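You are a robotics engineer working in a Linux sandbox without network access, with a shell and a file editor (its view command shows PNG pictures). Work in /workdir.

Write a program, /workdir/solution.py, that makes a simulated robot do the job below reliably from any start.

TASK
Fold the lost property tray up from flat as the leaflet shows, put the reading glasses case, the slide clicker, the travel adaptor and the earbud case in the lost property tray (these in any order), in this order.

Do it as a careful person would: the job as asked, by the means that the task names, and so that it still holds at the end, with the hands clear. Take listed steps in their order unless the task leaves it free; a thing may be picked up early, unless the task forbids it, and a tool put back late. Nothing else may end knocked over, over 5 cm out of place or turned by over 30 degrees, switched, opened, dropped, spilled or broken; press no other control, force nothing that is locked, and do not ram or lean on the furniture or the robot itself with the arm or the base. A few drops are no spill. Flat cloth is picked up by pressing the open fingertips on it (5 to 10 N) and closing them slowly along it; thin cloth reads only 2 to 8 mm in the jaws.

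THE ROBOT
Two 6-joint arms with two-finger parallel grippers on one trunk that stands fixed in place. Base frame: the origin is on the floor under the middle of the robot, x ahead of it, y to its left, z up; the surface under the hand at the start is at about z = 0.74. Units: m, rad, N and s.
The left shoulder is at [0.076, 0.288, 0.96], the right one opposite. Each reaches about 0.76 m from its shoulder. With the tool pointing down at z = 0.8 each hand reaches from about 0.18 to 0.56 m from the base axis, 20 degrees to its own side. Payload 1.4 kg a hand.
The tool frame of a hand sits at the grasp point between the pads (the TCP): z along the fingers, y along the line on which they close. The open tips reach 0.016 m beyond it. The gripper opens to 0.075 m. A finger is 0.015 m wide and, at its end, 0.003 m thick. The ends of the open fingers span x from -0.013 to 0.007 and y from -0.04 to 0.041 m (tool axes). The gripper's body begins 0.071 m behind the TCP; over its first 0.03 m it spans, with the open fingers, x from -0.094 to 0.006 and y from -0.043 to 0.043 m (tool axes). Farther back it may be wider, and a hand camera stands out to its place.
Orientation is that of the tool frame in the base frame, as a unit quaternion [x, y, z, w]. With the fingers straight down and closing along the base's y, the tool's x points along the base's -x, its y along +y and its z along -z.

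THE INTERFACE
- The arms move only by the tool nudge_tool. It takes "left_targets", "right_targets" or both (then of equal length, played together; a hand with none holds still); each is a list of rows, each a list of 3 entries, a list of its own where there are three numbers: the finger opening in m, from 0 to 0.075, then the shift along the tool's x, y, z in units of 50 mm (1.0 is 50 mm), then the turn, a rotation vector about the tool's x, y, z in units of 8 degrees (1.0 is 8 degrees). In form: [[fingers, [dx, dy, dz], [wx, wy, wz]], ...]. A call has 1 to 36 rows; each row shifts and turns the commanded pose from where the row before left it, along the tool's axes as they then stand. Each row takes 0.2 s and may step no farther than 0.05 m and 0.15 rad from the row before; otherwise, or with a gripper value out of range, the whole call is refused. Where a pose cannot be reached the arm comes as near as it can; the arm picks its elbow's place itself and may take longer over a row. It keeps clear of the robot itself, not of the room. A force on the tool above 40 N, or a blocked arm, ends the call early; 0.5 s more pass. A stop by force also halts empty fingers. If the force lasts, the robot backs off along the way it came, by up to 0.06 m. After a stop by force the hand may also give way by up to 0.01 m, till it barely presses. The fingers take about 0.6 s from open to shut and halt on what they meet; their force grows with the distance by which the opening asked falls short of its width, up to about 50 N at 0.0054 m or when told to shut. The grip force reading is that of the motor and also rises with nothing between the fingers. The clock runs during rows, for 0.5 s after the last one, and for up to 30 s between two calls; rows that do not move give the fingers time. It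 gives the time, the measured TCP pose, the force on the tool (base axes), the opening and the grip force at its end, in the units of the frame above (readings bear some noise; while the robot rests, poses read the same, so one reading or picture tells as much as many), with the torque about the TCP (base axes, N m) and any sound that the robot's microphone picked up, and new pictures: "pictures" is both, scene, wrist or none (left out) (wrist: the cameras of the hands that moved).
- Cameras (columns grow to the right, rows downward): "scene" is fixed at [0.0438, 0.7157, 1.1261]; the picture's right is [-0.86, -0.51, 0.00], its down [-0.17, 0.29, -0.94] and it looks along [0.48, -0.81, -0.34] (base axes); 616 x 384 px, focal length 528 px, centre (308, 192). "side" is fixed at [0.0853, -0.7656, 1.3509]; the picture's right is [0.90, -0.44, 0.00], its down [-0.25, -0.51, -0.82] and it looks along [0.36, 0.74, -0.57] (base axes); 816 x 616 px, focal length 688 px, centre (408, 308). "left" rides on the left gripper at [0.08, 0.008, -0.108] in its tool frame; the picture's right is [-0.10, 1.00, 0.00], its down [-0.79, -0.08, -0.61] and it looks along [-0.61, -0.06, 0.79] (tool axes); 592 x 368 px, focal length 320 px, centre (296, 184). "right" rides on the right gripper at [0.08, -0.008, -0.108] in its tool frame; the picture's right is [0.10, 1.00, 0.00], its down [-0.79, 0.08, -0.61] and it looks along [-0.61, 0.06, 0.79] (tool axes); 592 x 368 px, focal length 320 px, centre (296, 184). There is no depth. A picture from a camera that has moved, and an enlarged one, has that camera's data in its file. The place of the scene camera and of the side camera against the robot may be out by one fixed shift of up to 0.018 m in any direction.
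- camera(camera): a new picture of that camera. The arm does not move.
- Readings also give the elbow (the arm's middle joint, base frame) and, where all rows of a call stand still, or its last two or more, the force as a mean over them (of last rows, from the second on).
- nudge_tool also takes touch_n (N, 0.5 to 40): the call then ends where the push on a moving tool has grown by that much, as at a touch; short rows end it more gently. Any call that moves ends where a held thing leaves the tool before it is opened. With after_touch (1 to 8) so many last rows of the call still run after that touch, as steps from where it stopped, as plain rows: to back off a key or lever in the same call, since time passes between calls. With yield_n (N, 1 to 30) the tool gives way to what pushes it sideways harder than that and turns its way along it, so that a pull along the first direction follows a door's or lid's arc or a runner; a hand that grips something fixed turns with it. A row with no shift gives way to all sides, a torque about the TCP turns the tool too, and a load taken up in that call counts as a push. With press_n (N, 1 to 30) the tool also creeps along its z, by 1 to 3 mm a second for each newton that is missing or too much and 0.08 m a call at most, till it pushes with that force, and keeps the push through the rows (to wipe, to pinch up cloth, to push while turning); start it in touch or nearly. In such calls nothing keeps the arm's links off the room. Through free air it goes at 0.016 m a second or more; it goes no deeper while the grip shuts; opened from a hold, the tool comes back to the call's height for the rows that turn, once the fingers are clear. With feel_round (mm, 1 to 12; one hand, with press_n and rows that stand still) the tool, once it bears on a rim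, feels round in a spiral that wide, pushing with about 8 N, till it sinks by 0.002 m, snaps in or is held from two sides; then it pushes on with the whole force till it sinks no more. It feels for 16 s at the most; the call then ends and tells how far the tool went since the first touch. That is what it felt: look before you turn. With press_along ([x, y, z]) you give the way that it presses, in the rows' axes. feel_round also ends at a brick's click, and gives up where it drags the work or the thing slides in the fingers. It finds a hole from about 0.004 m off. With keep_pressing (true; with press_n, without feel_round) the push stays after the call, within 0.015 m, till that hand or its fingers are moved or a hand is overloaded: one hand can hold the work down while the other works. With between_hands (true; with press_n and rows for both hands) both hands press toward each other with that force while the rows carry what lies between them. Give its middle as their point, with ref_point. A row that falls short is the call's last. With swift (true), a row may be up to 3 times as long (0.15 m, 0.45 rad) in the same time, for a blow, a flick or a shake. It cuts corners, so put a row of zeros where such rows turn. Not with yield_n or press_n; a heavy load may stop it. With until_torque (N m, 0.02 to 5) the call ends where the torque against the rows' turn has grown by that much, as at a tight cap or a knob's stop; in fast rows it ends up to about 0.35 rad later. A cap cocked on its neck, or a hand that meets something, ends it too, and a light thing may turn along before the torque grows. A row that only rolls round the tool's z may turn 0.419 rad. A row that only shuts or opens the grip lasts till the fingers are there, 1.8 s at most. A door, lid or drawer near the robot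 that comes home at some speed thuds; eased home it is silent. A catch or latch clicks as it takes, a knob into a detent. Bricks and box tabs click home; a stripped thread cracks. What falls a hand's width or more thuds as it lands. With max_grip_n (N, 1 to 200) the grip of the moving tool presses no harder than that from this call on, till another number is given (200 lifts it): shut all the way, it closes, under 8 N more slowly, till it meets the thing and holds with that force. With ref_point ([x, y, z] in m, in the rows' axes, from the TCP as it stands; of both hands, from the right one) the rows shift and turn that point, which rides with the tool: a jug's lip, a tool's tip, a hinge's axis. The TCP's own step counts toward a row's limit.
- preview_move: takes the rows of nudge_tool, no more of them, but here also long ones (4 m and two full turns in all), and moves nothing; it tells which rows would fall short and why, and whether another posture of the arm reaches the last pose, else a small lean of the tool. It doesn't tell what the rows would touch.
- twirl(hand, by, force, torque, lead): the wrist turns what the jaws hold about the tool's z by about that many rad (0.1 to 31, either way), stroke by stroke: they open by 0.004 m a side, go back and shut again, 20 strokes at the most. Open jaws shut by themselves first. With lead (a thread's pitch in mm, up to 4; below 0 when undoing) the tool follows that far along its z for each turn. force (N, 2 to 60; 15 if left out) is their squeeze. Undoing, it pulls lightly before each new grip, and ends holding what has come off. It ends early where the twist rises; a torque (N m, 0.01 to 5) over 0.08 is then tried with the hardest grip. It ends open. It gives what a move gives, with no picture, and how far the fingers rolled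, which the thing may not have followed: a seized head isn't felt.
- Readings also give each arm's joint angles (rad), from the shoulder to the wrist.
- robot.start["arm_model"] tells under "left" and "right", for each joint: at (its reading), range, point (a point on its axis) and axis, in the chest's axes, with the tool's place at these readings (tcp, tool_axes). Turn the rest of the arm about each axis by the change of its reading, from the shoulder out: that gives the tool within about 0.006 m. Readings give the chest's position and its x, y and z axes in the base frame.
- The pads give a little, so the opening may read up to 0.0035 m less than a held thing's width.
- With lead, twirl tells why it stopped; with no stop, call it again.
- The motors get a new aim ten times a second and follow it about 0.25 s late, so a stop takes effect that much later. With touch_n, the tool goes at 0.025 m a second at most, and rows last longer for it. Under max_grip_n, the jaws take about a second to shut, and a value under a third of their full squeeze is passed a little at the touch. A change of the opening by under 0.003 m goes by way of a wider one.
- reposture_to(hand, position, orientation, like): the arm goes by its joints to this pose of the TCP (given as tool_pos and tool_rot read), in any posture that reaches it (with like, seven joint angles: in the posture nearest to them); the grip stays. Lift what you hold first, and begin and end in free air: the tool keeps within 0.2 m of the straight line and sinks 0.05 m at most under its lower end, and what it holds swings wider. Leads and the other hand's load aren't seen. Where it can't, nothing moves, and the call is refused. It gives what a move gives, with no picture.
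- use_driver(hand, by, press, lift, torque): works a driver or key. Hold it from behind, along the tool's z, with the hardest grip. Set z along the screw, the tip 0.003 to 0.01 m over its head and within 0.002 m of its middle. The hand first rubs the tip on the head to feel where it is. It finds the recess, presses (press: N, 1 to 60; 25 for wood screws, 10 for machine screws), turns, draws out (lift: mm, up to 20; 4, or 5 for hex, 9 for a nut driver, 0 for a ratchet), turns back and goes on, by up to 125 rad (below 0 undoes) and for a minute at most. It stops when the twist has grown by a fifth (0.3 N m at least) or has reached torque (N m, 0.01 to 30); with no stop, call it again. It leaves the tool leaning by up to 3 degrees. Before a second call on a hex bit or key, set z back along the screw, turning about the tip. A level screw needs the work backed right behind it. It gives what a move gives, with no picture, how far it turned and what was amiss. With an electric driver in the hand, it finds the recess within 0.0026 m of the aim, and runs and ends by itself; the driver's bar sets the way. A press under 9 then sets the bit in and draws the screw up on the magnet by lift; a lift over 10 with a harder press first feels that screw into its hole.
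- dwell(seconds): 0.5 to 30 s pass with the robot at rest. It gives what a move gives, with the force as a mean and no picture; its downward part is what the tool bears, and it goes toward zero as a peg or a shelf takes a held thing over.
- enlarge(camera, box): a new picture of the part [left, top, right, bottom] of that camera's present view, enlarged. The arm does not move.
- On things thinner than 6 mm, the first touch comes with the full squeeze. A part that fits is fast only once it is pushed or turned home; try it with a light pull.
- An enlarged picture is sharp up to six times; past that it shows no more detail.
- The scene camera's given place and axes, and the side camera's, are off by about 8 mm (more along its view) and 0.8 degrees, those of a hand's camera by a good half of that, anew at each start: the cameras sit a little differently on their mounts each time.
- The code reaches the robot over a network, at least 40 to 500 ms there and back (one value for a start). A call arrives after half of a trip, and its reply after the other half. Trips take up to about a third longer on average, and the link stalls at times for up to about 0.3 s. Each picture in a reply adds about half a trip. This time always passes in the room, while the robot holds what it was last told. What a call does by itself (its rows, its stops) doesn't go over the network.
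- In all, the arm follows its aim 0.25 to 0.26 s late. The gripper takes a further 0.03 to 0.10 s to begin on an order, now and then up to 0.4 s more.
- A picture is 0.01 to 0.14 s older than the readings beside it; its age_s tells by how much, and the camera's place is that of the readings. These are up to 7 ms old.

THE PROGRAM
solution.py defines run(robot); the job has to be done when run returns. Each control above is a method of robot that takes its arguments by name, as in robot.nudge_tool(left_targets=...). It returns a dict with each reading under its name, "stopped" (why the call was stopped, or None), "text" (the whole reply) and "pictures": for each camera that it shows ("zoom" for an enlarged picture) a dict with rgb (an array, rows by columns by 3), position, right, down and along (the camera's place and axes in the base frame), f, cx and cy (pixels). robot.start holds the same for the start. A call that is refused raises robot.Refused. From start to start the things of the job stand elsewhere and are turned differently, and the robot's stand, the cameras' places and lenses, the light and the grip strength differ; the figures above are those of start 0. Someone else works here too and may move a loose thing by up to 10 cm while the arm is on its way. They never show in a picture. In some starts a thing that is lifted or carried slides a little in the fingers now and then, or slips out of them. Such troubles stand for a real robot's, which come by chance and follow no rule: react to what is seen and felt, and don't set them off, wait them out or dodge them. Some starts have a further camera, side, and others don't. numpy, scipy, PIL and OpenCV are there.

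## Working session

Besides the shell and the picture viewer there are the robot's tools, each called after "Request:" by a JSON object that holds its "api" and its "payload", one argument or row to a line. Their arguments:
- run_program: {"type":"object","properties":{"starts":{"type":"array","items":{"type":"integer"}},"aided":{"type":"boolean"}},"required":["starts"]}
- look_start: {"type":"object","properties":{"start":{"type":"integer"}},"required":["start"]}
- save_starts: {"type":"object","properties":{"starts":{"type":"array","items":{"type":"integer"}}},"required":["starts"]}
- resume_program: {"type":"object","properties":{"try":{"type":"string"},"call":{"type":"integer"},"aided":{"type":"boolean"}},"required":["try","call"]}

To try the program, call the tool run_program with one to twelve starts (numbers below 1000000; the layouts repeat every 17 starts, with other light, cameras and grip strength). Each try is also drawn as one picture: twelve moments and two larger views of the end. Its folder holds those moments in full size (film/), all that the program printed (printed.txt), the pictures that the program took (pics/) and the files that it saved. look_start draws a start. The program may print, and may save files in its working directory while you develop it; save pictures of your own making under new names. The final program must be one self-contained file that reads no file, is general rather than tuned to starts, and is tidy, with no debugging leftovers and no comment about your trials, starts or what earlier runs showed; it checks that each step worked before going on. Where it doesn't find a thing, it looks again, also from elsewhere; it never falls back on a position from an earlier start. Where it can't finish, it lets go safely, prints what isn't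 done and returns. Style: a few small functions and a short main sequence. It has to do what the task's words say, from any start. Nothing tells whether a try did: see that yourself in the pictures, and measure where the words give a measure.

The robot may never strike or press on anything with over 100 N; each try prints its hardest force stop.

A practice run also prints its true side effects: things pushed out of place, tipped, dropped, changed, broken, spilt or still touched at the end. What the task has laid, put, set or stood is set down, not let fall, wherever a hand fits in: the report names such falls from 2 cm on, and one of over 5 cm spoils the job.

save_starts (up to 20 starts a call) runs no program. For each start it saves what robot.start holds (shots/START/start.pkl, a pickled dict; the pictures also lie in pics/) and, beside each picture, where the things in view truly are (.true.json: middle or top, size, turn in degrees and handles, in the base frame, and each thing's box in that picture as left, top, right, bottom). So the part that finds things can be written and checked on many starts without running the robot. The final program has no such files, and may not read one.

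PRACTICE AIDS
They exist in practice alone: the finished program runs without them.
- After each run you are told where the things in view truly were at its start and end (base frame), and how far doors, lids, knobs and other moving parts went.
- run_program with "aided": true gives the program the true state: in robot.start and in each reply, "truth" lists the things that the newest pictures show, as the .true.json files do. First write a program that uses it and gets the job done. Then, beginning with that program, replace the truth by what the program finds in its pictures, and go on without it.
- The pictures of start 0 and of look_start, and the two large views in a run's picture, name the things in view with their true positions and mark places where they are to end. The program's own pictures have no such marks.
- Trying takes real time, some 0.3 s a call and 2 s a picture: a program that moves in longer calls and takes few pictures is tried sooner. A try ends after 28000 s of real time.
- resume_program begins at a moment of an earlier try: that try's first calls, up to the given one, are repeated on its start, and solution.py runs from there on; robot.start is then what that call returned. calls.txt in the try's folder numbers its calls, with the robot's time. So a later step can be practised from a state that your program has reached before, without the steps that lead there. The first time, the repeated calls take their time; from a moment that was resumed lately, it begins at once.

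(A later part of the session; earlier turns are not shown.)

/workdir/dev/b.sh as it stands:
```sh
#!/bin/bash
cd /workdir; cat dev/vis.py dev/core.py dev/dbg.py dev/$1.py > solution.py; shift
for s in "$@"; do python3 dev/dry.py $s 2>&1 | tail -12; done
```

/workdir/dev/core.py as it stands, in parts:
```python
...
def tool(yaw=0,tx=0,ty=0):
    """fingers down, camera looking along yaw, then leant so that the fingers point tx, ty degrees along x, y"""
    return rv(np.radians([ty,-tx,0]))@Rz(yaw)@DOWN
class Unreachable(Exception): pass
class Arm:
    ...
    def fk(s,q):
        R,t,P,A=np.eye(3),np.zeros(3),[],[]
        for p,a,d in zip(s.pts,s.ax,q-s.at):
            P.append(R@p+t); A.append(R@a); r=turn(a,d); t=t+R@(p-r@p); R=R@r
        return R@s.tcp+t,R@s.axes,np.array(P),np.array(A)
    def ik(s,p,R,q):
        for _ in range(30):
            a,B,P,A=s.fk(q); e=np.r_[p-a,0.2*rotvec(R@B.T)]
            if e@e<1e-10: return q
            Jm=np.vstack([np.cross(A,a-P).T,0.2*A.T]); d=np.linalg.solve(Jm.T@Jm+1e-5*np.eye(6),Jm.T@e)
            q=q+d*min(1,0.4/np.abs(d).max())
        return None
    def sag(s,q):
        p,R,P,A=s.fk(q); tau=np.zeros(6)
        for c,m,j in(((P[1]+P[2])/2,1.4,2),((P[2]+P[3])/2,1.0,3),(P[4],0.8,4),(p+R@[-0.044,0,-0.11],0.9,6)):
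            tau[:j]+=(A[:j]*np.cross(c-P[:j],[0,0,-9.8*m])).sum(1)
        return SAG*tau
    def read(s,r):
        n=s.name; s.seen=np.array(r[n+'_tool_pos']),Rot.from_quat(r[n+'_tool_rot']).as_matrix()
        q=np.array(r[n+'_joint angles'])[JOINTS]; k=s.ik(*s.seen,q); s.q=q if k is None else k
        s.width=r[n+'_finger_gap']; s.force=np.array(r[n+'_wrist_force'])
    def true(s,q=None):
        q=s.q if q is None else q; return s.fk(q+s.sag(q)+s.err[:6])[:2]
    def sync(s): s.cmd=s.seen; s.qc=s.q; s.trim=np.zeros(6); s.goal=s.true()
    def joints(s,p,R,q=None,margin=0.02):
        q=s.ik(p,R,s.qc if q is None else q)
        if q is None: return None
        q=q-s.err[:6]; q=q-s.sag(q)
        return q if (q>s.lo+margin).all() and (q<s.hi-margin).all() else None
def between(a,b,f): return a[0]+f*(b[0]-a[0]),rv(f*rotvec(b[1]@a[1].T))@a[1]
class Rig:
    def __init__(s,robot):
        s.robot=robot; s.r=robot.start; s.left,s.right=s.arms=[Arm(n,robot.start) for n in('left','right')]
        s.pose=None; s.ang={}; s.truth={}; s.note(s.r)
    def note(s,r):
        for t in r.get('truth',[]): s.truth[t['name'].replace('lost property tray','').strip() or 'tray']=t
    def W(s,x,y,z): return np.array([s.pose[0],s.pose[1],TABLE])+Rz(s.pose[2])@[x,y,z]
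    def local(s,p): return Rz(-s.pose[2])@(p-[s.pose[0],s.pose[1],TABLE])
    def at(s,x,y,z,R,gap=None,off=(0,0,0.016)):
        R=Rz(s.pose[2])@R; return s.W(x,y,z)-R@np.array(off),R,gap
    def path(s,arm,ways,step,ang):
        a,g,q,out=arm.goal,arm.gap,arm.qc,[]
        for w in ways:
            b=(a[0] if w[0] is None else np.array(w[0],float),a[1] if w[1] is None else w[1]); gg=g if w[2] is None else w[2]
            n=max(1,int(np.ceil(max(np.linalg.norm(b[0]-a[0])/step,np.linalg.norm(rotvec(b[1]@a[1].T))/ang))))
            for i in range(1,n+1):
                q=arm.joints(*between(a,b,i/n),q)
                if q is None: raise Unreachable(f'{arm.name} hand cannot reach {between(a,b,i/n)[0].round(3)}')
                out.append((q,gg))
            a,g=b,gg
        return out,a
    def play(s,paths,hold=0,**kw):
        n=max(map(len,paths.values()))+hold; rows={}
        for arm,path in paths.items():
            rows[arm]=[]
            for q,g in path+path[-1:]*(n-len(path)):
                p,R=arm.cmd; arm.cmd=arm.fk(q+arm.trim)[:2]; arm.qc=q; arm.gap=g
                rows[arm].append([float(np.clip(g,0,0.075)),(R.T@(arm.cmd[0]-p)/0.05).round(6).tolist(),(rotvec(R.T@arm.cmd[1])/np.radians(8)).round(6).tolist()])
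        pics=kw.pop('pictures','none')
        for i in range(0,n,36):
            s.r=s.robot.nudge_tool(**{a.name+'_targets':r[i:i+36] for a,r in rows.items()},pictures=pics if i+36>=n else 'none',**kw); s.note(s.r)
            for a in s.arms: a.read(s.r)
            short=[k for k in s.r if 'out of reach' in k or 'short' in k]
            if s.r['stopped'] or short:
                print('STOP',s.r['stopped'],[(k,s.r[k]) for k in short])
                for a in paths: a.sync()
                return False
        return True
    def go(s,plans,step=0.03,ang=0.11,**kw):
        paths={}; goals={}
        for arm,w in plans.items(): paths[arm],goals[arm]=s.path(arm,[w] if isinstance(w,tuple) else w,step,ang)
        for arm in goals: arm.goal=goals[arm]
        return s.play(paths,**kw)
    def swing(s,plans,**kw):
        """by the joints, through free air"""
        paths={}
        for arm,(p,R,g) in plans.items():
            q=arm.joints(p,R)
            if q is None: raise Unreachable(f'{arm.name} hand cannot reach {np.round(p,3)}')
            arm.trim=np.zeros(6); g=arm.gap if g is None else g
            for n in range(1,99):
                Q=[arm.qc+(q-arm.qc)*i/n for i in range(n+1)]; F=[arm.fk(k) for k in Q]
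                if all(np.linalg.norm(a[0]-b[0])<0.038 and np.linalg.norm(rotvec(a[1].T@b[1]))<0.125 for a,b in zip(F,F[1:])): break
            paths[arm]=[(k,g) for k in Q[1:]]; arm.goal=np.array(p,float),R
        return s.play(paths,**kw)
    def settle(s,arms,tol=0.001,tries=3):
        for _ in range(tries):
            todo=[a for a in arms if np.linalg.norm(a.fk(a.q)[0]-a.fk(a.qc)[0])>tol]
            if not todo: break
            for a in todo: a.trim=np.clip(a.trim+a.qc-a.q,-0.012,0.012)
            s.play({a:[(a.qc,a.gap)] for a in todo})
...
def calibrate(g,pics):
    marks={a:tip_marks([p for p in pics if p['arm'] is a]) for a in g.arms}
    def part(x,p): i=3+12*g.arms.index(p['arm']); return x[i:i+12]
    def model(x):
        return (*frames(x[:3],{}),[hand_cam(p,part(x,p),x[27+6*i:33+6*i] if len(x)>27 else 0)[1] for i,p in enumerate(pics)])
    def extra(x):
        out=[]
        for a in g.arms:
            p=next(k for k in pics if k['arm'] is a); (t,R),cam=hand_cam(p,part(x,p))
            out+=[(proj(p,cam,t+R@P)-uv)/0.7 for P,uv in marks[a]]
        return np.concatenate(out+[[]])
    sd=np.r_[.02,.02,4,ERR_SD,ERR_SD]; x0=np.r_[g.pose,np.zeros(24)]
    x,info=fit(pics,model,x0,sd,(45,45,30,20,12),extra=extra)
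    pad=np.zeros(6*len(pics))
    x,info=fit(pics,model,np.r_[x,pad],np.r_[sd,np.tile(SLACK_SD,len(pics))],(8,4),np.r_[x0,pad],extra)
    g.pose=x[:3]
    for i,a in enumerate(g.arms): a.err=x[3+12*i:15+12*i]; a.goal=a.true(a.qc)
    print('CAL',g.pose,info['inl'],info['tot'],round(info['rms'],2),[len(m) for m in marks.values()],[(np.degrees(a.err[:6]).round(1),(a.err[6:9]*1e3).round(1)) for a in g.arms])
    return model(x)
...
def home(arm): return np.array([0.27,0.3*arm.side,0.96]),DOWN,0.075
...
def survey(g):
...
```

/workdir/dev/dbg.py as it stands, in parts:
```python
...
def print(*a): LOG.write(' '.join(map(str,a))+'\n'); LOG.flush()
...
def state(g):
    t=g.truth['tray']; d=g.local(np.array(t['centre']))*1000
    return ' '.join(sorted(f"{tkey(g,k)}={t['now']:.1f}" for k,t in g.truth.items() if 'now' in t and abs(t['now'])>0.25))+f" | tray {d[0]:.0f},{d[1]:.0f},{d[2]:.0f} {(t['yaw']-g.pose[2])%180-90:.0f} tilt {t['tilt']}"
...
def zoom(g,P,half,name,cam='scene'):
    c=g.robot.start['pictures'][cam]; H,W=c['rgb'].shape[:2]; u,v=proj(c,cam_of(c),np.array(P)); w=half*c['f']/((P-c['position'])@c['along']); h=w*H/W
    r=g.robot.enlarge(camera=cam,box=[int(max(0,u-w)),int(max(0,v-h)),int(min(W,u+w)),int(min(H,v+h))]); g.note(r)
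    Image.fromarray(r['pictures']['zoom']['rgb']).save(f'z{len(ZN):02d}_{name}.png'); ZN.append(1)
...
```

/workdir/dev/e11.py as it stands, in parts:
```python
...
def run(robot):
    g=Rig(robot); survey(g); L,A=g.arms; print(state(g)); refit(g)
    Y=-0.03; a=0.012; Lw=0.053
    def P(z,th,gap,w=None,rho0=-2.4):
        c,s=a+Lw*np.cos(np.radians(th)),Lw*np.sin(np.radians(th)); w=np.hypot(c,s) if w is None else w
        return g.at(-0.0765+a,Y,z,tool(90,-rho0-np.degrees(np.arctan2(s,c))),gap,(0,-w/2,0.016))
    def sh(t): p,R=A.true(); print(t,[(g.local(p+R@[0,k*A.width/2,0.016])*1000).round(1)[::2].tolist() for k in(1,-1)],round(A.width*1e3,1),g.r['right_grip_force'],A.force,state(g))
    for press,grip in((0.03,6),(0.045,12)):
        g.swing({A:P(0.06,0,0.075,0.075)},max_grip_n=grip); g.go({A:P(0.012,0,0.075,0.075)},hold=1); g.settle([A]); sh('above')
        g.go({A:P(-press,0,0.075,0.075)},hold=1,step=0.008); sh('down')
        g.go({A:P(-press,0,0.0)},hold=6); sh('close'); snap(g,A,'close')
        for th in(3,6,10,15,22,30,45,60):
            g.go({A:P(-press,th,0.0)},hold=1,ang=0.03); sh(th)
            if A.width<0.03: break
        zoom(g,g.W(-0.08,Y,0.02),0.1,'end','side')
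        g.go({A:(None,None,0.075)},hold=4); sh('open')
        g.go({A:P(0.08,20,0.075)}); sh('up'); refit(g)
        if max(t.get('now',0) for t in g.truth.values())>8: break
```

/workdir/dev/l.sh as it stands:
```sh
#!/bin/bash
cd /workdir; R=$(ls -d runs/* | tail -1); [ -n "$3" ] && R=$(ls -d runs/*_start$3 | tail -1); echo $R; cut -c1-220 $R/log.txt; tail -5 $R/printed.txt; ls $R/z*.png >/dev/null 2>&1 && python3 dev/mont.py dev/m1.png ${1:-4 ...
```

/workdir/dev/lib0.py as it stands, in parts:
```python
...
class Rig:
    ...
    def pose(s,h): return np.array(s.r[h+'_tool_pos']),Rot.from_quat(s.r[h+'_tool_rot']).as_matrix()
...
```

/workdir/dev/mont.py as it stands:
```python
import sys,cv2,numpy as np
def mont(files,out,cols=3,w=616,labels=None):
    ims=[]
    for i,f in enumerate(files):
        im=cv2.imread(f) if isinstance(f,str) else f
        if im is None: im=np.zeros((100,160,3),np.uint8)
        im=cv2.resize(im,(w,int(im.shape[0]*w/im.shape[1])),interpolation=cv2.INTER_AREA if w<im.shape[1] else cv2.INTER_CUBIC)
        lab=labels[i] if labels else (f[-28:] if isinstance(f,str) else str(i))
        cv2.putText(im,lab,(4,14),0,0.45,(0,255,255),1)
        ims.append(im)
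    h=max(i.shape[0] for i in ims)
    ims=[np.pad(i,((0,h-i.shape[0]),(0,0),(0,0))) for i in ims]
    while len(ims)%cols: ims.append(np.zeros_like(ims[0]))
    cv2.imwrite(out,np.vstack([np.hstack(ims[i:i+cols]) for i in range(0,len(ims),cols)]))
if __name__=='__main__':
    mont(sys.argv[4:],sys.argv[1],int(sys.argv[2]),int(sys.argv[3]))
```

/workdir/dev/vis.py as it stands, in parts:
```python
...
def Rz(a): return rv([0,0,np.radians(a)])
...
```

Request:
{"api": "run_program", "payload": {
  "starts": [4],
  "aided": true
}}

```text
start 4: the program ran to its end; ended at 77 s after 45 calls; force stops 0; side effects: none; picture: runs/018_start4/film.png
truly, at the start (base frame, m): lost property tray middle [0.401, -0.001, 0.741], turned 97.0 degrees; reading glasses case middle [0.439, 0.33, 0.756], turned -54.0 degrees; lost property tray inside top [0.397, -0.002, 0.743], turned 97.0 degrees; slide clicker middle [0.426, -0.485, 0.75], turned 120.0 degrees; travel adaptor middle [0.309, -0.352, 0.759], turned -102.0 degrees; earbud case middle [0.292, 0.314, 0.752], turned 23.0 degrees; lost property tray right back ear middle [0.282, 0.14, 0.741], turned to 0.0 degrees (shut 90.0, open 0.0); lost property tray right outer wall middle [0.384, 0.148, 0.741], turned to 0.0 degrees (shut 90.0, open 0.0); lost property tray right wall top middle [0.38, 0.177, 0.741], turned to 0.0 degrees (shut 90.0, open 0.0); lost property tray right inner wall middle [0.377, 0.207, 0.741], turned to 0.0 degrees (shut 90.0, open 0.0); lost property tray back wall middle [0.299, -0.013, 0.741], turned to 0.0 degrees (shut 90.0, open 0.0); lost property tray right front ear middle [0.485, 0.164, 0.741], turned to 0.0 degrees (shut 90.0, open 0.0); lost property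 tray left back ear middle [0.318, -0.166, 0.741], turned to 0.0 degrees (shut 90.0, open 0.0); lost property tray front wall middle [0.504, 0.011, 0.741], turned to 0.0 degrees (shut 90.0, open 0.0); lost property tray left wall top middle [0.422, -0.18, 0.741], turned to 0.0 degrees (shut 90.0, open 0.0); lost property tray left outer wall middle [0.419, -0.15, 0.741], turned to 0.0 degrees (shut 90.0, open 0.0)
truly, at the end (base frame, m): lost property tray middle [0.381, -0.003, 0.741], turned 97.0 degrees; reading glasses case middle [0.439, 0.33, 0.756], turned -54.0 degrees; lost property tray inside top [0.377, -0.004, 0.743], turned 97.0 degrees; slide clicker middle [0.426, -0.485, 0.75], turned 120.0 degrees; travel adaptor middle [0.309, -0.352, 0.759], turned -102.0 degrees; earbud case middle [0.292, 0.314, 0.752], turned 23.0 degrees; lost property tray back wall middle [0.278, -0.015, 0.742], turned to 1.1 degrees (shut 90.0, open 0.0); lost property tray left back ear middle [0.298, -0.169, 0.742], turned to 0.0 degrees (shut 90.0, open 0.0); lost property tray left outer wall middle [0.398, -0.152, 0.742], turned to 0.2 degrees (shut 90.0, open 0.0); lost property tray left wall top middle [0.402, -0.182, 0.742], turned to -0.0 degrees (shut 90.0, open 0.0); lost property tray front wall middle [0.483, 0.009, 0.741], turned to -0.0 degrees (shut 90.0, open 0.0); lost property tray left inner wall middle [0.405, -0.211, 0.742], turned to -0.0 degrees (shut 90.0, open 0.0); lost property tray right back ear middle [0.262, 0.138, 0.742], turned to 0.1 degrees (shut 90.0, open 0.0); lost property tray right outer wall middle [0.363, 0.146, 0.742], turned to 0.0 degrees (shut 90.0, open 0.0); lost property tray left front ear middle [0.5, -0.145, 0.741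], turned to 0.0 degrees (shut 90.0, open 0.0); lost property tray right wall top middle [0.36, 0.175, 0.742], turned to -0.0 degrees (shut 90.0, open 0.0)
truly, parts that move: lost property tray right back ear turns from 90 (shut) to 0 (open) degrees: 0 at the start, 0 to 0.1 on the way, 0.1 at the end; lost property tray right outer wall turns from 90 (shut) to 0 (open) degrees: 0 at the start, 0 to 0.1 on the way, 0 at the end; lost property tray right wall top turns from 90 (shut) to 0 (open) degrees: 0 at the start, 0 to 0 on the way, -0 at the end; lost property tray right inner wall turns from 90 (shut) to 0 (open) degrees: 0 at the start, 0 to 0 on the way, 0 at the end; lost property tray back wall turns from 90 (shut) to 0 (open) degrees: 0 at the start, 0 to 14 on the way, 1.1 at the end; lost property tray right front ear turns from 90 (shut) to 0 (open) degrees: 0 at the start, 0 to 0 on the way, 0 at the end; lost property tray left back ear turns from 90 (shut) to 0 (open) degrees: 0 at the start, 0 to 0 on the way, 0 at the end; lost property tray front wall turns from 90 (shut) to 0 (open) degrees: 0 at the start, 0 to 0 on the way, -0 at the end
```

```bash
cd /workdir && dev/l.sh 2 500
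```

```text
runs/018_start4
coarse [0.41 0.   6.  ]
CAL [ 0.3933 -0.0022  6.949 ] 1316 1639 0.17 [2, 2] [(array([ 0.4, -0.7, -0.4,  2. ,  1.1,  1.5]), array([-0.5,  0.2, -1.9])), (array([ 1.2, -1. , -0.2,  1.2,  2.5, -1.6]), array([-1.6, -2.8,  2.3]))]
 | tray 8,0,1 0 tilt 0
above [[-140.1, 8.2], [-65.2, 11.4]] 75.0 0.1 [ 1.9  0.5 -0.5]  | tray 8,0,1 0 tilt 0
down [[-139.8, 0.1], [-64.8, 2.8]] 75.0 0.0 [-3.4 -5.1 20.4]  | tray 8,0,1 0 tilt 0
close [[-132.2, -0.4], [-66.9, 2.0]] 65.3 6.8 [-4.  -2.6 20.5]  | tray 7,0,1 0 tilt 0
3 [[-132.1, 0.8], [-66.9, 1.6]] 65.2 5.8 [-8.6 -2.8 17.8] N=1.3 | tray 7,0,1 0 tilt 0
6 [[-131.8, 3.3], [-66.4, 2.0]] 65.4 5.9 [-7.2 -1.2 17.9] N=3.8 | tray 7,0,1 0 tilt 0
10 [[-131.3, 7.8], [-66.4, 2.3]] 65.2 4.5 [-6.1 -0.9 16.4] N=8.6 | tray 7,0,1 0 tilt 0
15 [[-112.1, 8.4], [-68.5, 2.1]] 44.1 0.0 [-1.5  0.7 16.2]  | tray 5,1,1 0 tilt 0
22 [[-90.5, 5.9], [-75.1, 2.5]] 15.8 0.1 [-2.7 -3.7 13. ]  | tray 1,1,1 0 tilt 0
open [[-145.7, 25.5], [-75.2, 2.6]] 74.1 0.0 [-2.4  0.5 16.5]  | tray -2,1,1 0 tilt 0
up [[-132.5, 91.8], [-60.3, 73.3]] 74.5 0.1 [-2.3 -2.  -0.2]  | tray -1,0,1 0 tilt 0
above [[-139.1, 8.5], [-64.6, 11.5]] 74.5 0.2 [-0.3 -1.2  0.4]  | tray 8,0,1 0 tilt 0
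down [[-137.3, -0.8], [-62.9, 1.7]] 74.5 0.4 [-3.5 -3.4 30.5]  | tray 8,0,1 0 tilt 0
close [[-132.7, -0.8], [-64.5, 1.5]] 68.2 7.7 [-5.2 -0.7 27.1]  | tray 6,0,1 0 tilt 0
3 [[-132.3, 0.2], [-64.4, 1.4]] 67.9 11.0 [-7.8 -1.7 25.8] N=1.1 | tray 6,0,1 0 tilt 0
6 [[-131.8, 2.3], [-63.9, 1.0]] 67.9 9.8 [-8.7  0.8 25.8] N=3.7 | tray 6,0,1 0 tilt 0
10 [[-131.5, 6.4], [-63.9, 1.2]] 67.8 9.7 [-9.2 -0.5 24.9] N=8.2 | tray 6,0,1 0 tilt 0
15 [[-130.5, 11.6], [-64.0, 1.3]] 67.3 11.2 [-6.  -0.5 22.5] N=14.0 | tray 6,0,1 0 tilt 0
22 [[-111.3, 13.0], [-65.8, 1.6]] 46.9 0.1 [-0.5  2.1 20.6] N=1.1 | tray 5,1,1 0 tilt 0
30 [[-83.1, 5.6], [-72.8, 2.0]] 10.9 0.1 [ 6.8  5.7 13.6] N=1.1 | tray -1,1,1 0 tilt 0
open [[-140.8, 33.5], [-74.1, 1.5]] 74.0 0.1 [-2.3  0.  19.5] N=1.1 | tray -4,2,1 0 tilt 0
up [[-130.6, 96.4], [-57.7, 77.9]] 75.3 0.1 [ 0.8  0.5 -2. ] N=1.1 | tray -3,1,1 0 tilt 0
```

```bash
cd /workdir && sed -i 's/((0.03,6),(0.045,12))/((0.05,18),(0.052,26))/; s/for th in(3,6,10,15,22,30,45,60)/for th in(8,15,20,25,30,38,45,60,75)/' dev/e11.py && dev/b.sh e11 4
```

```text
dry done
```

Request:
{"api": "run_program", "payload": {
  "starts": [4],
  "aided": true
}}

```text
start 4: the program crashed; ended at 74 s after 41 calls; force stops 1, the hardest at 40 N; side effects: lost tray back is still touched; picture: runs/019_start4/film.png
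truly, at the start (base frame, m): lost property tray middle [0.401, -0.001, 0.741], turned 97.0 degrees; reading glasses case middle [0.439, 0.33, 0.756], turned -54.0 degrees; lost property tray inside top [0.397, -0.002, 0.743], turned 97.0 degrees; slide clicker middle [0.426, -0.485, 0.75], turned 120.0 degrees; travel adaptor middle [0.309, -0.352, 0.759], turned -102.0 degrees; earbud case middle [0.292, 0.314, 0.752], turned 23.0 degrees; lost property tray right back ear middle [0.282, 0.14, 0.741], turned to 0.0 degrees (shut 90.0, open 0.0); lost property tray right outer wall middle [0.384, 0.148, 0.741], turned to 0.0 degrees (shut 90.0, open 0.0); lost property tray right wall top middle [0.38, 0.177, 0.741], turned to 0.0 degrees (shut 90.0, open 0.0); lost property tray right inner wall middle [0.377, 0.207, 0.741], turned to 0.0 degrees (shut 90.0, open 0.0); lost property tray back wall middle [0.299, -0.013, 0.741], turned to 0.0 degrees (shut 90.0, open 0.0); lost property tray right front ear middle [0.485, 0.164, 0.741], turned to 0.0 degrees (shut 90.0, open 0.0); lost property tray left back ear middle [0.318, -0.166, 0.741], turned to 0.0 degrees (shut 90.0, open 0.0); lost property tray front wall middle [0.504, 0.011, 0.741], turned to 0.0 degrees (shut 90.0, open 0.0); lost property tray left wall top middle [0.422, -0.18, 0.741], turned to 0.0 degrees (shut 90.0, open 0.0); lost property tray left outer wall middle [0.419, -0.15, 0.741], turned to 0.0 degrees (shut 90.0, open 0.0)
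truly, at the end (base frame, m): lost property tray middle [0.391, -0.001, 0.741], turned 96.0 degrees; reading glasses case middle [0.439, 0.33, 0.756], turned -54.0 degrees; lost property tray inside top [0.387, -0.001, 0.743], turned 96.0 degrees; slide clicker middle [0.426, -0.485, 0.75], turned 120.0 degrees; travel adaptor middle [0.309, -0.352, 0.759], turned -102.0 degrees; earbud case middle [0.292, 0.314, 0.752], turned 23.0 degrees; lost property tray back wall middle [0.295, -0.012, 0.759], turned to 39.8 degrees (shut 90.0, open 0.0); lost property tray left back ear middle [0.313, -0.165, 0.758], turned to 0.0 degrees (shut 90.0, open 0.0); lost property tray left outer wall middle [0.408, -0.15, 0.742], turned to 0.3 degrees (shut 90.0, open 0.0); lost property tray left wall top middle [0.411, -0.18, 0.742], turned to -0.0 degrees (shut 90.0, open 0.0); lost property tray right back ear middle [0.279, 0.142, 0.758], turned to 0.0 degrees (shut 90.0, open 0.0); lost property tray front wall middle [0.494, 0.01, 0.742], turned to -0.0 degrees (shut 90.0, open 0.0); lost property tray left inner wall middle [0.414, -0.209, 0.742], turned to -0.0 degrees (shut 90.0, open 0.0); lost property tray right outer wall middle [0.375, 0.148, 0.742], turned to 0.0 degrees (shut 90.0, open 0.0); lost property tray left front ear middle [0.509, -0.143, 0.742], turned to 0.0 degrees (shut 90.0, open 0.0); lost property tray right wall top middle [0.372, 0.178, 0.742], turned to -0.0 degrees (shut 90.0, open 0.0)
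truly, parts that move: lost property tray right back ear turns from 90 (shut) to 0 (open) degrees: 0 at the start, 0 to 0 on the way, 0 at the end; lost property tray right outer wall turns from 90 (shut) to 0 (open) degrees: 0 at the start, 0 to 0.1 on the way, 0 at the end; lost property tray right wall top turns from 90 (shut) to 0 (open) degrees: 0 at the start, 0 to 0 on the way, -0 at the end; lost property tray right inner wall turns from 90 (shut) to 0 (open) degrees: 0 at the start, 0 to 0 on the way, 0 at the end; lost property tray back wall turns from 90 (shut) to 0 (open) degrees: 0 at the start, 0 to 39.8 on the way, 39.8 at the end; lost property tray right front ear turns from 90 (shut) to 0 (open) degrees: 0 at the start, 0 to 0 on the way, 0 at the end; lost property tray left back ear turns from 90 (shut) to 0 (open) degrees: 0 at the start, 0 to 0 on the way, 0 at the end; lost property tray front wall turns from 90 (shut) to 0 (open) degrees: 0 at the start, 0 to 0 on the way, -0 at the end
Traceback (most recent call last):
  File "solution.py", line 338, in run
    g.go({A:P(-press,th,0.0)},hold=1,ang=0.03); sh(th)
    ~~~~^^^^^^^^^^^^^^^^^^^^^^^^^^^^^^^^^^^^^^
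  File "solution.py", line 198, in go
    for arm,w in plans.items(): paths[arm],goals[arm]=s.path(arm,[w] if isinstance(w,tuple) else w,step,ang)
                                                      ~~~~~~^^^^^^^^^^^^^^^^^^^^^^^^^^^^^^^^^^^^^^^^^^^^^^^^
  File "solution.py", line 175, in path
    if q is None: raise Unreachable(f'{arm.name} hand cannot reach {between(a,b,i/n)[0].round(3)}')
                  ^^^^^^^^^^^^^^^^^^^^^^^^^^^^^^^^^^^^^^^^^^^^^^^^^^^^^^^^^^^^^^^^^^^^^^^^^^^^^^^^^
<run_path>.Unreachable: right hand cannot reach [ 0.31 -0.04  0.72]
```

```bash
cd /workdir && dev/l.sh 2 500
```

```text
runs/019_start4
coarse [0.41 0.   6.  ]
CAL [ 0.3933 -0.0024  6.8318] 1314 1632 0.18 [2, 2] [(array([ 0.4, -0.6, -0.5,  2. ,  1.2,  1.4]), array([-0.3,  0.2, -2.1])), (array([ 1.2, -0.9, -0.3,  1.2,  2.5, -1.5]), array([-1.5, -2.7,  2.3]))]
 | tray 8,0,1 0 tilt 0
above [[-139.5, 8.4], [-64.5, 11.8]] 75.0 0.0 [-3.6 -6.6  2.6]  | tray 8,0,1 0 tilt 0
down [[-139.9, -2.1], [-65.0, 0.4]] 75.0 0.1 [-3.2 -4.7 31.5]  | tray 8,0,1 0 tilt 0
close [[-134.0, -1.7], [-69.1, 0.5]] 65.0 13.4 [-5.9 -2.1 30.5]  | tray 5,-0,1 -1 tilt 0
8 [[-133.2, 4.0], [-68.6, 0.6]] 64.7 11.6 [-11.7  -2.7  27.2] N=6.0 | tray 5,-0,1 -1 tilt 0
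15 [[-131.9, 10.6], [-68.5, 0.4]] 64.2 16.4 [-6.3 -1.3 25. ] N=13.8 | tray 5,-0,1 -1 tilt 0
20 [[-107.1, 8.7], [-71.4, 0.8]] 36.6 0.0 [-5.1 -3.9 22.4] N=0.3 | tray 3,1,1 -1 tilt 0
25 [[-85.6, 3.7], [-75.8, 1.1]] 10.2 0.1 [ 1.1  0.2 14.9] N=0.3 | tray -0,1,1 -1 tilt 0
open [[-143.6, 27.2], [-74.6, 0.9]] 73.9 0.0 [-4.   2.1 23.2] N=0.3 oR=0.4 | tray -2,3,1 -1 tilt 0
up [[-134.0, 91.9], [-61.7, 73.3]] 74.7 0.1 [ 0.  -0.6 -1.2] N=0.3 oR=0.4 | tray -2,2,1 -1 tilt 0
above [[-140.0, 7.9], [-65.4, 11.1]] 74.7 0.1 [ 5.5  4.5 -4. ] N=0.3 oR=0.4 | tray 8,1,1 0 tilt 0
down [[-139.7, -4.0], [-65.0, -1.9]] 74.7 0.3 [-4.  -4.3 32.4] N=0.3 oR=0.4 | tray 8,1,1 0 tilt 0
STOP stopped in row 2 (right hand): the force on the tool passed its limit at 40 N (the readings are from after the stop); the commanded pose is now the measured one []
close [[-138.0, 5.0], [-69.1, 6.3]] 68.9 0.0 [-0.2  1.8  1.3] N=0.3 oR=0.4 | tray 6,1,1 0 tilt 0
8 [[-130.2, 2.0], [-68.5, -0.9]] 61.8 21.3 [-10.5  -2.8  31.4] N=5.1 oR=0.3 | tray 8,1,1 0 tilt 0
15 [[-128.3, 10.0], [-68.0, 0.2]] 61.1 21.6 [-7.7 -0.6 29.8] N=13.2 oR=0.3 | tray 8,1,1 0 tilt 0
20 [[-126.7, 13.5], [-78.8, 0.5]] 49.7 22.1 [-1.   5.2 26.2] N=17.3 oR=0.3 | tray 8,1,1 0 tilt 0
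25 [[-125.6, 16.9], [-79.2, 0.7]] 49.1 22.9 [-3.6  0.  26.3] N=21.3 oR=0.3 | tray 8,1,1 0 tilt 0
30 [[-123.9, 20.2], [-78.6, 0.6]] 49.4 23.4 [-3.3  1.4 24.2] N=25.6 oR=0.3 | tray 8,1,1 0 tilt 0
38 [[-120.6, 26.0], [-78.6, 0.6]] 49.1 21.4 [-1.4 -0.1 20.6] N=33.4 oR=0.3 | tray 8,1,1 0 tilt 0
45 [[-116.7, 30.3], [-78.4, 1.0]] 48.3 24.1 [ 2.3  2.8 18.1] N=39.8 oR=0.3 | tray 8,1,1 0 tilt 0
                                                      ~~~~~~^^^^^^^^^^^^^^^^^^^^^^^^^^^^^^^^^^^^^^^^^^^^^^^^
  File "solution.py", line 175, in path
    if q is None: raise Unreachable(f'{arm.name} hand cannot reach {between(a,b,i/n)[0].round(3)}')
                  ^^^^^^^^^^^^^^^^^^^^^^^^^^^^^^^^^^^^^^^^^^^^^^^^^^^^^^^^^^^^^^^^^^^^^^^^^^^^^^^^^
<run_path>.Unreachable: right hand cannot reach [ 0.31 -0.04  0.72]
```

```bash
cd /workdir && cat >> dev/dbg.py <<'EOF'
def refit(g):
    "aided: follow the blank's true movement"
    t=g.truth['tray']; now=np.r_[t['centre'][:2],t['yaw']%180-90]
    if hasattr(g,'t0'): g.pose=g.pose+now-g.t0
    g.t0=now
def sh(g,A,t):
    p,R=A.true(); print(t,[(g.local(p+R@[0,k*A.width/2,0.016])*1000).round().astype(int).tolist() for k in(1,-1)],round(A.width*1e3,1),g.r[A.name+'_grip_force'],(Rz(-g.pose[2])@A.force).round().astype(int),state(g))
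EOF
cat > dev/e12.py <<'EOF'
def wall(g,A,a,Y):
    out=np.array([a,0,0.]); yaw=-90*A.side; sg=-np.sign(tool(yaw)[:,1]@out); S=lambda t:sh(g,A,t)
    def P(x,z,rho,gap,w=None):
        return g.at(a*(0.0765-x),Y,z,tool(yaw,a*rho),gap,(0,sg*(gap if w is None else w)/2,0.016))
    g.swing({A:P(0.014,0.08,-2.4,0.075)},max_grip_n=26); g.go({A:P(0.014,0.012,-2.4,0.075)},hold=1); g.settle([A])
    g.go({A:P(0.014,-0.04,-2.4,0.075)},step=0.008); S('down')
    g.go({A:P(0.024,-0.04,-2.4,0.04,0.066)},hold=5); S('close')
    g.go({A:P(0.024,-0.04,15,0.04,0.064)},ang=0.05); S('15')
    g.go({A:P(0.02,-0.04,33,0.04,0.06)},ang=0.05); S('33')
    for i in range(3):
        g.go({A:[P(0.01,-0.02,15,0.04,0.06),P(0.005,-0.02,15,0.07),P(0.003,-0.025,0,0.07)]},hold=2); S('open')
        g.go({A:P(0.003,-0.03,0,0.0,0.045)},hold=6); S('close')
        if A.width<0.02: break
        g.go({A:P(0.003,-0.03,28,0.0,0.04)},ang=0.05,hold=2); S('28')
        if A.width<0.02: break
    g.go({A:P(0.003,-0.015,0,0.0)},hold=6,max_grip_n=200); S('clamp')
    for rho in(20,35):
        g.go({A:P(0.003,-0.015,rho,0.0)},hold=2); S(f'over {rho}')
        g.go({A:[P(0.003,-0.005,0,0.0)]}); g.go({A:P(0.02,0.005,0,0.045)},hold=3); S('free')
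        g.note(g.robot.dwell(seconds=10)); print('    ',state(g))
        if rho==20: g.go({A:P(0.003,-0.005,0,0.0)},hold=4)
    g.go({A:P(0.02,0.1,0,0.045)}); refit(g)
def run(robot):
    g=Rig(robot); survey(g); L,A=g.arms; print(state(g)); refit(g)
    for a,Y in((-1,-0.07),(1,-0.1)):
        try: wall(g,A,a,Y)
        except Unreachable as e: print(e); g.go({A:(None,None,0.07)},hold=3); g.swing({A:g.at(0,Y,0.12,tool(90),0.07)}); refit(g)
    g.swing({A:home(A)}); zoom(g,g.W(0,0,0.02),0.25,'end','side')
EOF
dev/b.sh e12 4; grep reach /tmp/dry/log.txt
```

```text
dry done
right hand cannot reach [ 0.353 -0.076  0.738]
right hand cannot reach [ 0.521 -0.089  0.834]
```

```bash
cd /workdir && dev/b.sh e12 16; grep reach /tmp/dry/log.txt
```

```text
dry done
```

Request:
{"api": "run_program", "payload": {
  "starts": [16],
  "aided": true
}}

```text
start 16: the program ran to its end; ended at 161 s after 64 calls; force stops 0; side effects: none; picture: runs/020_start16/film.png
truly, at the start (base frame, m): lost property tray middle [0.332, 0.038, 0.741], turned -92.0 degrees; reading glasses case middle [0.373, 0.377, 0.756], turned 9.0 degrees; lost property tray inside top [0.336, 0.038, 0.743], turned -92.0 degrees; slide clicker middle [0.569, -0.261, 0.75], turned 104.0 degrees; travel adaptor middle [0.297, -0.318, 0.759], turned 51.0 degrees; earbud case middle [0.242, 0.392, 0.752], turned -98.0 degrees; lost property tray left outer wall middle [0.338, 0.188, 0.741], turned to 0.0 degrees (shut 90.0, open 0.0); lost property tray left wall top middle [0.339, 0.218, 0.741], turned to 0.0 degrees (shut 90.0, open 0.0); lost property tray left inner wall middle [0.34, 0.247, 0.741], turned to 0.0 degrees (shut 90.0, open 0.0); lost property tray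 left back ear middle [0.44, 0.188, 0.741], turned to 0.0 degrees (shut 90.0, open 0.0); lost property tray left front ear middle [0.236, 0.196, 0.741], turned to 0.0 degrees (shut 90.0, open 0.0); lost property tray right front ear middle [0.224, -0.112, 0.741], turned to 0.0 degrees (shut 90.0, open 0.0); lost property tray right outer wall middle [0.326, -0.112, 0.741], turned to 0.0 degrees (shut 90.0, open 0.0); lost property tray front wall middle [0.229, 0.042, 0.741], turned to 0.0 degrees (shut 90.0, open 0.0); lost property tray right wall top middle [0.325, -0.142, 0.741], turned to 0.0 degrees (shut 90.0, open 0.0); lost property tray back wall middle [0.435, 0.034, 0.741], turned to 0.0 degrees (shut 90.0, open 0.0)
truly, at the end (base frame, m): lost property tray middle [0.37, 0.051, 0.741], turned -93.0 degrees; reading glasses case middle [0.373, 0.377, 0.756], turned 9.0 degrees; lost property tray inside top [0.374, 0.051, 0.743], turned -93.0 degrees; slide clicker middle [0.569, -0.261, 0.75], turned 104.0 degrees; travel adaptor middle [0.297, -0.318, 0.759], turned 51.0 degrees; earbud case middle [0.242, 0.392, 0.752], turned -98.0 degrees; lost property tray left front ear middle [0.288, 0.21, 0.763], turned to -0.0 degrees (shut 90.0, open 0.0); lost property tray left inner wall middle [0.38, 0.26, 0.742], turned to -0.0 degrees (shut 90.0, open 0.0); lost property tray left wall top middle [0.379, 0.231, 0.742], turned to -0.0 degrees (shut 90.0, open 0.0); lost property tray left outer wall middle [0.378, 0.201, 0.742], turned to 0.0 degrees (shut 90.0, open 0.0); lost property tray right inner wall middle [0.361, -0.158, 0.742], turned to -0.0 degrees (shut 90.0, open 0.0); lost property tray right front ear middle [0.274, -0.099, 0.763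], turned to -0.0 degrees (shut 90.0, open 0.0); lost property tray right wall top middle [0.362, -0.128, 0.742], turned to -0.0 degrees (shut 90.0, open 0.0); lost property tray front wall middle [0.28, 0.056, 0.764], turned to 59.0 degrees (shut 90.0, open 0.0); lost property tray right outer wall middle [0.363, -0.099, 0.742], turned to 0.1 degrees (shut 90.0, open 0.0); lost property tray left back ear middle [0.479, 0.201, 0.742], turned to 0.2 degrees (shut 90.0, open 0.0)
truly, parts that move: lost property tray left outer wall turns from 90 (shut) to 0 (open) degrees: 0 at the start, 0 to 0.4 on the way, 0 at the end; lost property tray left wall top turns from 90 (shut) to 0 (open) degrees: 0 at the start, 0 to 0 on the way, -0 at the end; lost property tray left inner wall turns from 90 (shut) to 0 (open) degrees: 0 at the start, 0 to 0 on the way, -0 at the end; lost property tray left back ear turns from 90 (shut) to 0 (open) degrees: 0 at the start, 0 to 0.2 on the way, 0.2 at the end; lost property tray left front ear turns from 90 (shut) to 0 (open) degrees: 0 at the start, 0 to 0 on the way, -0 at the end; lost property tray right front ear turns from 90 (shut) to 0 (open) degrees: 0 at the start, 0 to 0 on the way, -0 at the end; lost property tray right outer wall turns from 90 (shut) to 0 (open) degrees: 0 at the start, 0 to 1.3 on the way, 0.1 at the end; lost property tray front wall turns from 90 (shut) to 0 (open) degrees: 0 at the start, 0 to 113.7 on the way, 59 at the end
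```

```bash
cd /workdir && dev/l.sh 1 700
```

```text
runs/020_start16
coarse [ 0.345  0.035 -2.   ]
CAL [ 0.3266  0.041  -0.1359] 1265 1631 0.15 [2, 2] [(array([-1. , -0.1, -0.7,  3.9,  0.6,  1.2]), array([-8.1,  1.8,  5.1])), (array([ 1.6, -1.8,  0.8, -2.4,  0.5, -1.5]), array([-1.8,  1.6,  0.1]))]
 | tray 5,-3,1 -2 tilt 0
STOP None [('right hand out of reach, approached as far as the arm can', "row 2 (row 2: the arm would meet the robot's body; short by 0.013 m and 0.0 rad)")]
STOP None [('right hand out of reach, approached as far as the arm can', "row 1 (row 1: the arm would meet the robot's body; short by 0.007 m and 0.0 rad)")]
down [[-137, -65, 48], [-62, -65, 51]] 75.2 0.0 [1 0 2]  | tray 5,-3,1 -2 tilt 0
close [[-124, -70, 1], [-66, -70, 2]] 57.8 23.6 [-8 -2 30] N=0.3 | tray 6,-2,2 -2 tilt 0
15 [[-114, -69, 17], [-71, -70, 4]] 44.7 0.1 [-5 -1 24] N=3.4 oR=0.3 | tray 7,-2,2 -2 tilt 0
33 [[-104, -66, 27], [-73, -68, 5]] 38.9 0.0 [ 5  3 14] N=3.4 oR=0.3 | tray 7,-2,2 -2 tilt 0
open [[-139, -69, 2], [-69, -69, 4]] 69.8 0.0 [ 2  0 20] N=3.3 oR=0.3 | tray 11,-1,2 -1 tilt 0
close [[-121, -69, 2], [-72, -69, 3]] 49.8 22.3 [-6  0 22] N=3.2 oR=0.5 | tray 7,-0,3 0 tilt 1
28 [[-114, -68, 29], [-70, -68, 5]] 49.7 22.4 [-1  2 19] N=32.2 oR=0.5 | tray 8,-0,1 0 tilt 0
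open [[-139, -69, 2], [-70, -69, 4]] 68.6 0.1 [ 0  1 20] N=10.7 oR=0.4 | tray 8,-0,2 0 tilt 0
close [[-122, -69, 3], [-72, -69, 4]] 49.9 23.0 [-5  1 24] N=10.1 oR=0.5 | tray 6,1,3 0 tilt 1
28 [[-114, -68, 29], [-71, -68, 5]] 49.5 22.6 [ 0  1 18] N=39.4 oR=0.5 | tray 6,1,1 0 tilt 0
open [[-139, -69, 3], [-69, -69, 4]] 69.1 0.0 [ 0  0 19] N=14.8 oR=0.4 | tray 7,1,2 0 tilt 0
close [[-122, -69, 2], [-72, -69, 3]] 50.1 22.1 [-6 -1 23] N=14.8 oR=0.3 | tray 5,1,2 0 tilt 0
28 [[-114, -67, 28], [-72, -67, 5]] 47.7 23.1 [-1  1 18] N=46.0 oR=0.3 | tray 5,1,1 0 tilt 0
clamp [[-71, -69, 37], [-69, -69, 37]] 1.9 57.6 [-2 -2 31] N=88.1 oL=0.4 oR=0.5 | tray 11,-0,2 -2 tilt 0
over 20 [[-60, -68, 38], [-58, -68, 38]] 1.9 57.4 [ 2  1 28] N=105.4 oL=0.4 oR=0.5 | tray 11,-1,2 -2 tilt 0
free [[-103, -82, 6], [-58, -82, 5]] 45.6 0.0 [-1 -1  2] N=53.2 oL=0.4 oR=0.3 | tray 17,0,1 0 tilt 0
     N=53.2 oL=0.4 oR=0.3 | tray 17,0,1 0 tilt 0
over 35 [[-62, -70, 14], [-60, -70, 12]] 2.4 59.2 [-5 -2 14] F=2.7 N=113.7 oL=0.4 oR=0.4 | tray 18,8,5 -3 tilt 3
free [[-97, -74, 5], [-52, -74, 5]] 45.1 0.2 [1 0 1] F=1.2 N=59.8 eFR=1.0 oL=0.4 oR=0.6 | tray 19,8,1 -2 tilt 0
     F=1.2 N=59.8 eFR=1.0 oL=0.4 oR=0.6 | tray 19,8,1 -2 tilt 0
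down [[63, -99, 2], [138, -99, -2]] 75.2 0.1 [-5 -3 16] F=1.2 N=59.8 eFR=1.0 oL=0.4 oR=0.6 | tray 5,-3,1 -2 tilt 0
close [[74, -96, 2], [124, -96, 2]] 50.3 0.1 [-6 -6 16] F=0.8 N=59.5 eFR=0.6 oL=0.4 oR=0.5 | tray 2,-2,2 -2 tilt 0
15 [[77, -98, 2], [115, -98, 14]] 39.5 0.1 [-3  0 17] F=0.4 N=59.4 eFR=0.6 oL=0.4 oR=0.4 | tray 4,-2,2 -2 tilt 0
33 [[85, -96, 2], [115, -96, 27]] 39.5 0.1 [-5 -2 15] F=0.4 N=59.4 eFR=0.6 oL=0.4 | tray 12,-0,2 -2 tilt 0
open [[87, -95, 2], [157, -95, 6]] 69.7 0.1 [ 0 -1  9] F=0.4 N=59.3 eFR=0.6 oL=0.4 oR=0.3 | tray 13,-0,2 -2 tilt 0
close [[93, -95, 2], [123, -95, 3]] 30.0 0.1 [ 2  4 12] F=0.4 N=59.3 eFR=0.6 oL=0.4 oR=0.3 | tray 17,-2,2 -1 tilt 0
28 [[104, -94, 1], [104, -94, 1]] 0.2 45.4 [-1  1  8] N=59.2 eFR=0.6 oL=0.4 | tray 25,-3,2 0 tilt 0
clamp [[96, -93, 2], [96, -93, 2]] 0.2 45.0 [-1 -1  5] N=59.2 eFR=0.6 oL=0.4 | tray 23,-2,2 -1 tilt 0
over 20 [[97, -93, 2], [97, -93, 2]] 0.2 45.4 [2 1 5] N=59.2 eFR=0.6 oL=0.4 | tray 23,-2,2 -1 tilt 0
free [[57, -102, 5], [101, -102, 5]] 44.8 0.1 [-4 -2  0] N=59.2 eFR=0.6 oL=0.4 | tray 14,-1,1 -3 tilt 0
     N=59.2 eFR=0.6 oL=0.4 | tray 14,-1,1 -3 tilt 0
over 35 [[84, -96, 2], [84, -96, 2]] 0.1 39.6 [-1  0  7] N=59.1 eFR=0.5 oL=0.4 | tray 32,0,1 -2 tilt 0
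free [[56, -102, 5], [101, -102, 6]] 45.1 0.0 [-1 -2  1] N=59.0 eFR=0.5 oL=0.4 | tray 29,-1,1 -3 tilt 0
     N=59.0 eFR=0.5 oL=0.4 | tray 29,-1,1 -3 tilt 0
```

```bash
cd /workdir && python3 - <<'EOF'
s=open('dev/core.py').read()
s=s.replace("class Unreachable","KP=np.array([80,80,80,10,10,10.]); FLEX=np.radians([0.1,0.1,0.05,0.75,1.0,0.5]); NOLOAD=np.zeros(6)\nclass Unreachable")
s=s.replace("""    def true(s,q=None):
        q=s.q if q is None else q; return s.fk(q+s.sag(q)+s.err[:6])[:2]
    def sync(s): s.cmd=s.seen; s.qc=s.q; s.trim=np.zeros(6); s.goal=s.true()
    def joints(s,p,R,q=None,margin=0.02):
        q=s.ik(p,R,s.qc if q is None else q)
        if q is None: return None
        q=q-s.err[:6]; q=q-s.sag(q)
""","""    def true(s):
        return s.fk(s.q+s.sag(s.q)+s.err[:6]-FLEX*KP*(s.qc+s.trim-s.q)*s.load.any())[:2]
    def sync(s): s.cmd=s.seen; s.qc=s.q; s.trim=np.zeros(6); s.load=NOLOAD; s.goal=s.true()
    def torques(s,q,load):
        p,R,P,A=s.fk(q); return np.cross(A,p-P)@load[:3]+A@load[3:]
    def joints(s,p,R,q=None,margin=0.02,load=NOLOAD):
        q=s.ik(p,R,s.qc if q is None else q)
        if q is None: return None
        q=q-s.err[:6]-s.sag(q)+(1/KP+FLEX)*s.torques(q,load)
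""")
s=s.replace("""    def at(s,x,y,z,R,gap=None,off=(0,0,0.016)):
        R=Rz(s.pose[2])@R; return s.W(x,y,z)-R@np.array(off),R,gap
""","""    def at(s,x,y,z,R,gap=None,off=(0,0,0.016),push=(0,0,0),twist=(0,0,0)):
        T=Rz(s.pose[2]); R=T@R; F=T@push; return s.W(x,y,z)-R@off,R,gap,np.r_[F,T@twist+np.cross(R@off,F)]
""")
s=s.replace("a,g,q,out=arm.goal,arm.gap,arm.qc,[]","a,g,q,la,out=arm.goal,arm.gap,arm.qc,arm.load,[]")
s=s.replace("""            n=max(1,int(np.ceil(max(np.linalg.norm(b[0]-a[0])/step,""","""            lb=w[3] if len(w)>3 else NOLOAD
            n=max(1,int(np.ceil(max(np.linalg.norm(lb-la)/5,np.linalg.norm(lb[3:]-la[3:])/0.4,np.linalg.norm(b[0]-a[0])/step,""")
s=s.replace("q=arm.joints(*between(a,b,i/n),q)","q=arm.joints(*between(a,b,i/n),q,load=la+(lb-la)*i/n)")
s=s.replace("            a,g=b,gg\n        return out,a","            a,g,la=b,gg,lb\n        return out,(a,la)")
s=s.replace("for arm in goals: arm.goal=goals[arm]","for arm in goals: arm.goal,arm.load=goals[arm]")
s=s.replace("for arm,(p,R,g) in plans.items():","for arm,(p,R,g,*_) in plans.items():").replace("arm.trim=np.zeros(6); g=arm.gap","arm.trim=np.zeros(6); arm.load=NOLOAD; g=arm.gap")
s=s.replace("for a in s.arms: a.read(s.r)\n","for a in s.arms: a.read(s.r); STIFF.append(np.r_[a.qc+a.trim-a.q,a.torques(a.q,np.r_[a.force,s.r[a.name+'_wrist_torque']])])\n")
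s=s.replace("class Rig:","STIFF=[]\nclass Rig:").replace("a.goal=a.true(a.qc)","a.goal=a.true()")
open('dev/core.py','w').write(s)
EOF
cat > dev/e13.py <<'EOF'
def hold(g,B,x,y,n=25):
    H=lambda z,n=0:g.at(x,y,z,Rz(-35*B.side)@tool(0,15),0.0,push=(0,0,-n))
    g.swing({B:H(0.09)}); g.go({B:[H(0.012),H(0.003,n)]},step=0.02); sh(g,B,'hold'); return H
def wall(g,A,a,Y):
    out=np.array([a,0,0.]); yaw=-90*A.side; sg=-np.sign(tool(yaw)[:,1]@out); S=lambda t:sh(g,A,t)
    def P(x,z,rho,gap,w=None,down=0,M=0,inw=0):
        return g.at(a*(0.0765-x),Y,z,tool(yaw,a*rho),gap,(0,sg*(gap if w is None else w)/2,0.016),(-a*inw,0,-down),(0,-a*M,0))
    g.swing({A:P(0.014,0.07,-2.4,0.075)},max_grip_n=26); g.go({A:P(0.014,0.012,-2.4,0.075)},hold=1); g.settle([A])
    g.go({A:P(0.014,0.003,-2.4,0.075,down=26,M=-0.3)}); S('down')
    g.go({A:P(0.012,0.003,-2.4,0.04,0.066,26,-0.2,3)},hold=5); S('close')
    g.go({A:P(0.012,0.003,13,0.04,0.064,26,0.3,3)},ang=0.05); S('13')
    g.go({A:P(0.008,0.003,30,0.04,0.058,24,0.5,3)},ang=0.05); S('30')
    for i in range(2):
        g.go({A:[P(0.003,0.003,15,0.04,0.056,10),P(0.003,0.003,12,0.07,down=10),P(0.003,0.003,-1,0.07,down=20)]},hold=1); S('open')
        g.go({A:P(0.003,0.003,-1,0.03,0.052,22)},hold=4); S('close')
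        g.go({A:P(0.003,0.003,30,0.03,0.05,22,0.5)},ang=0.06,hold=1); S('30')
    g.go({A:P(0.0015,0.02,0,0.0,None,20,0.6)},hold=6,max_grip_n=200); S('clamp')
    g.go({A:P(0.009,0.025,18,0.0,None,15,0.8)},hold=2); S('over')
    g.note(g.robot.dwell(seconds=30)); S('30 s')
    g.go({A:P(-0.003,0.025,-10,0.0)}); g.go({A:P(0.03,0.025,0,0.075)},hold=3); S('free')
    def T(th,rest,r=0.043):
        c,s=np.cos(np.radians(th)),np.sin(np.radians(th)); F=0.017*min(max(th-rest,0),0.4*th+9)/r; x=-0.053*c if c>0 else -r*c
        return g.at(a*(0.0765-x+0.0015*s),Y,r*s+0.0015-0.0015*c,tool(yaw),0.075,(0,-sg*0.0375,0.016),F*np.array([-a*s,0,c])+[0,0,-0.25*F*s])
    rest=53
    for top in(135,155,175):
        g.go({A:T(rest-8,rest)})
        for t0,t1 in((rest,95),(100,120),(125,top)):
            g.go({A:[T(t,rest) for t in np.arange(t0,t1+1,5)]}); S(f' push {t1}')
        rest=0.6*(top-15)
        g.go({A:[T(t,rest) for t in np.arange(top,rest-20,-10)]}); S('free')
    g.go({A:P(0.04,0.1,0,0.075)}); refit(g)
def run(robot):
    g=Rig(robot); survey(g); L,A=g.arms; print(state(g)); refit(g)
    H=hold(g,L,0.01,0.11)
    try: wall(g,A,-1,-0.07)
    except Unreachable as e: print(e)
    pickle.dump(STIFF,open('stiff.pkl','wb')); zoom(g,g.W(0,0,0.02),0.25,'end','side')
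EOF
dev/b.sh e13 4; grep reach /tmp/dry/log.txt
```

```text
call 38 CLOSE 0.033
call 39 CLOSE 0.003
call 40 CLOSE 0.003
call 41 CLOSE 0.019
call 42 CLOSE 0.002
call 43 CLOSE 0.028
call 44 CLOSE 0.009
call 45 CLOSE 0.002
call 46 CLOSE 0.009
call 47 CLOSE 0.002
call 48 CLOSE 0.031
dry done
```

```bash
cd /workdir && sed -i 's/Rz(-35\*B.side)@tool(0,15)/tool(0,10,-22*B.side)/; s/wall(g,A,-1,-0.07)/wall(g,A,-1,-0.085)/' dev/e13.py && dev/b.sh e13 4; grep reach /tmp/dry/log.txt
```

```text
dry done
```

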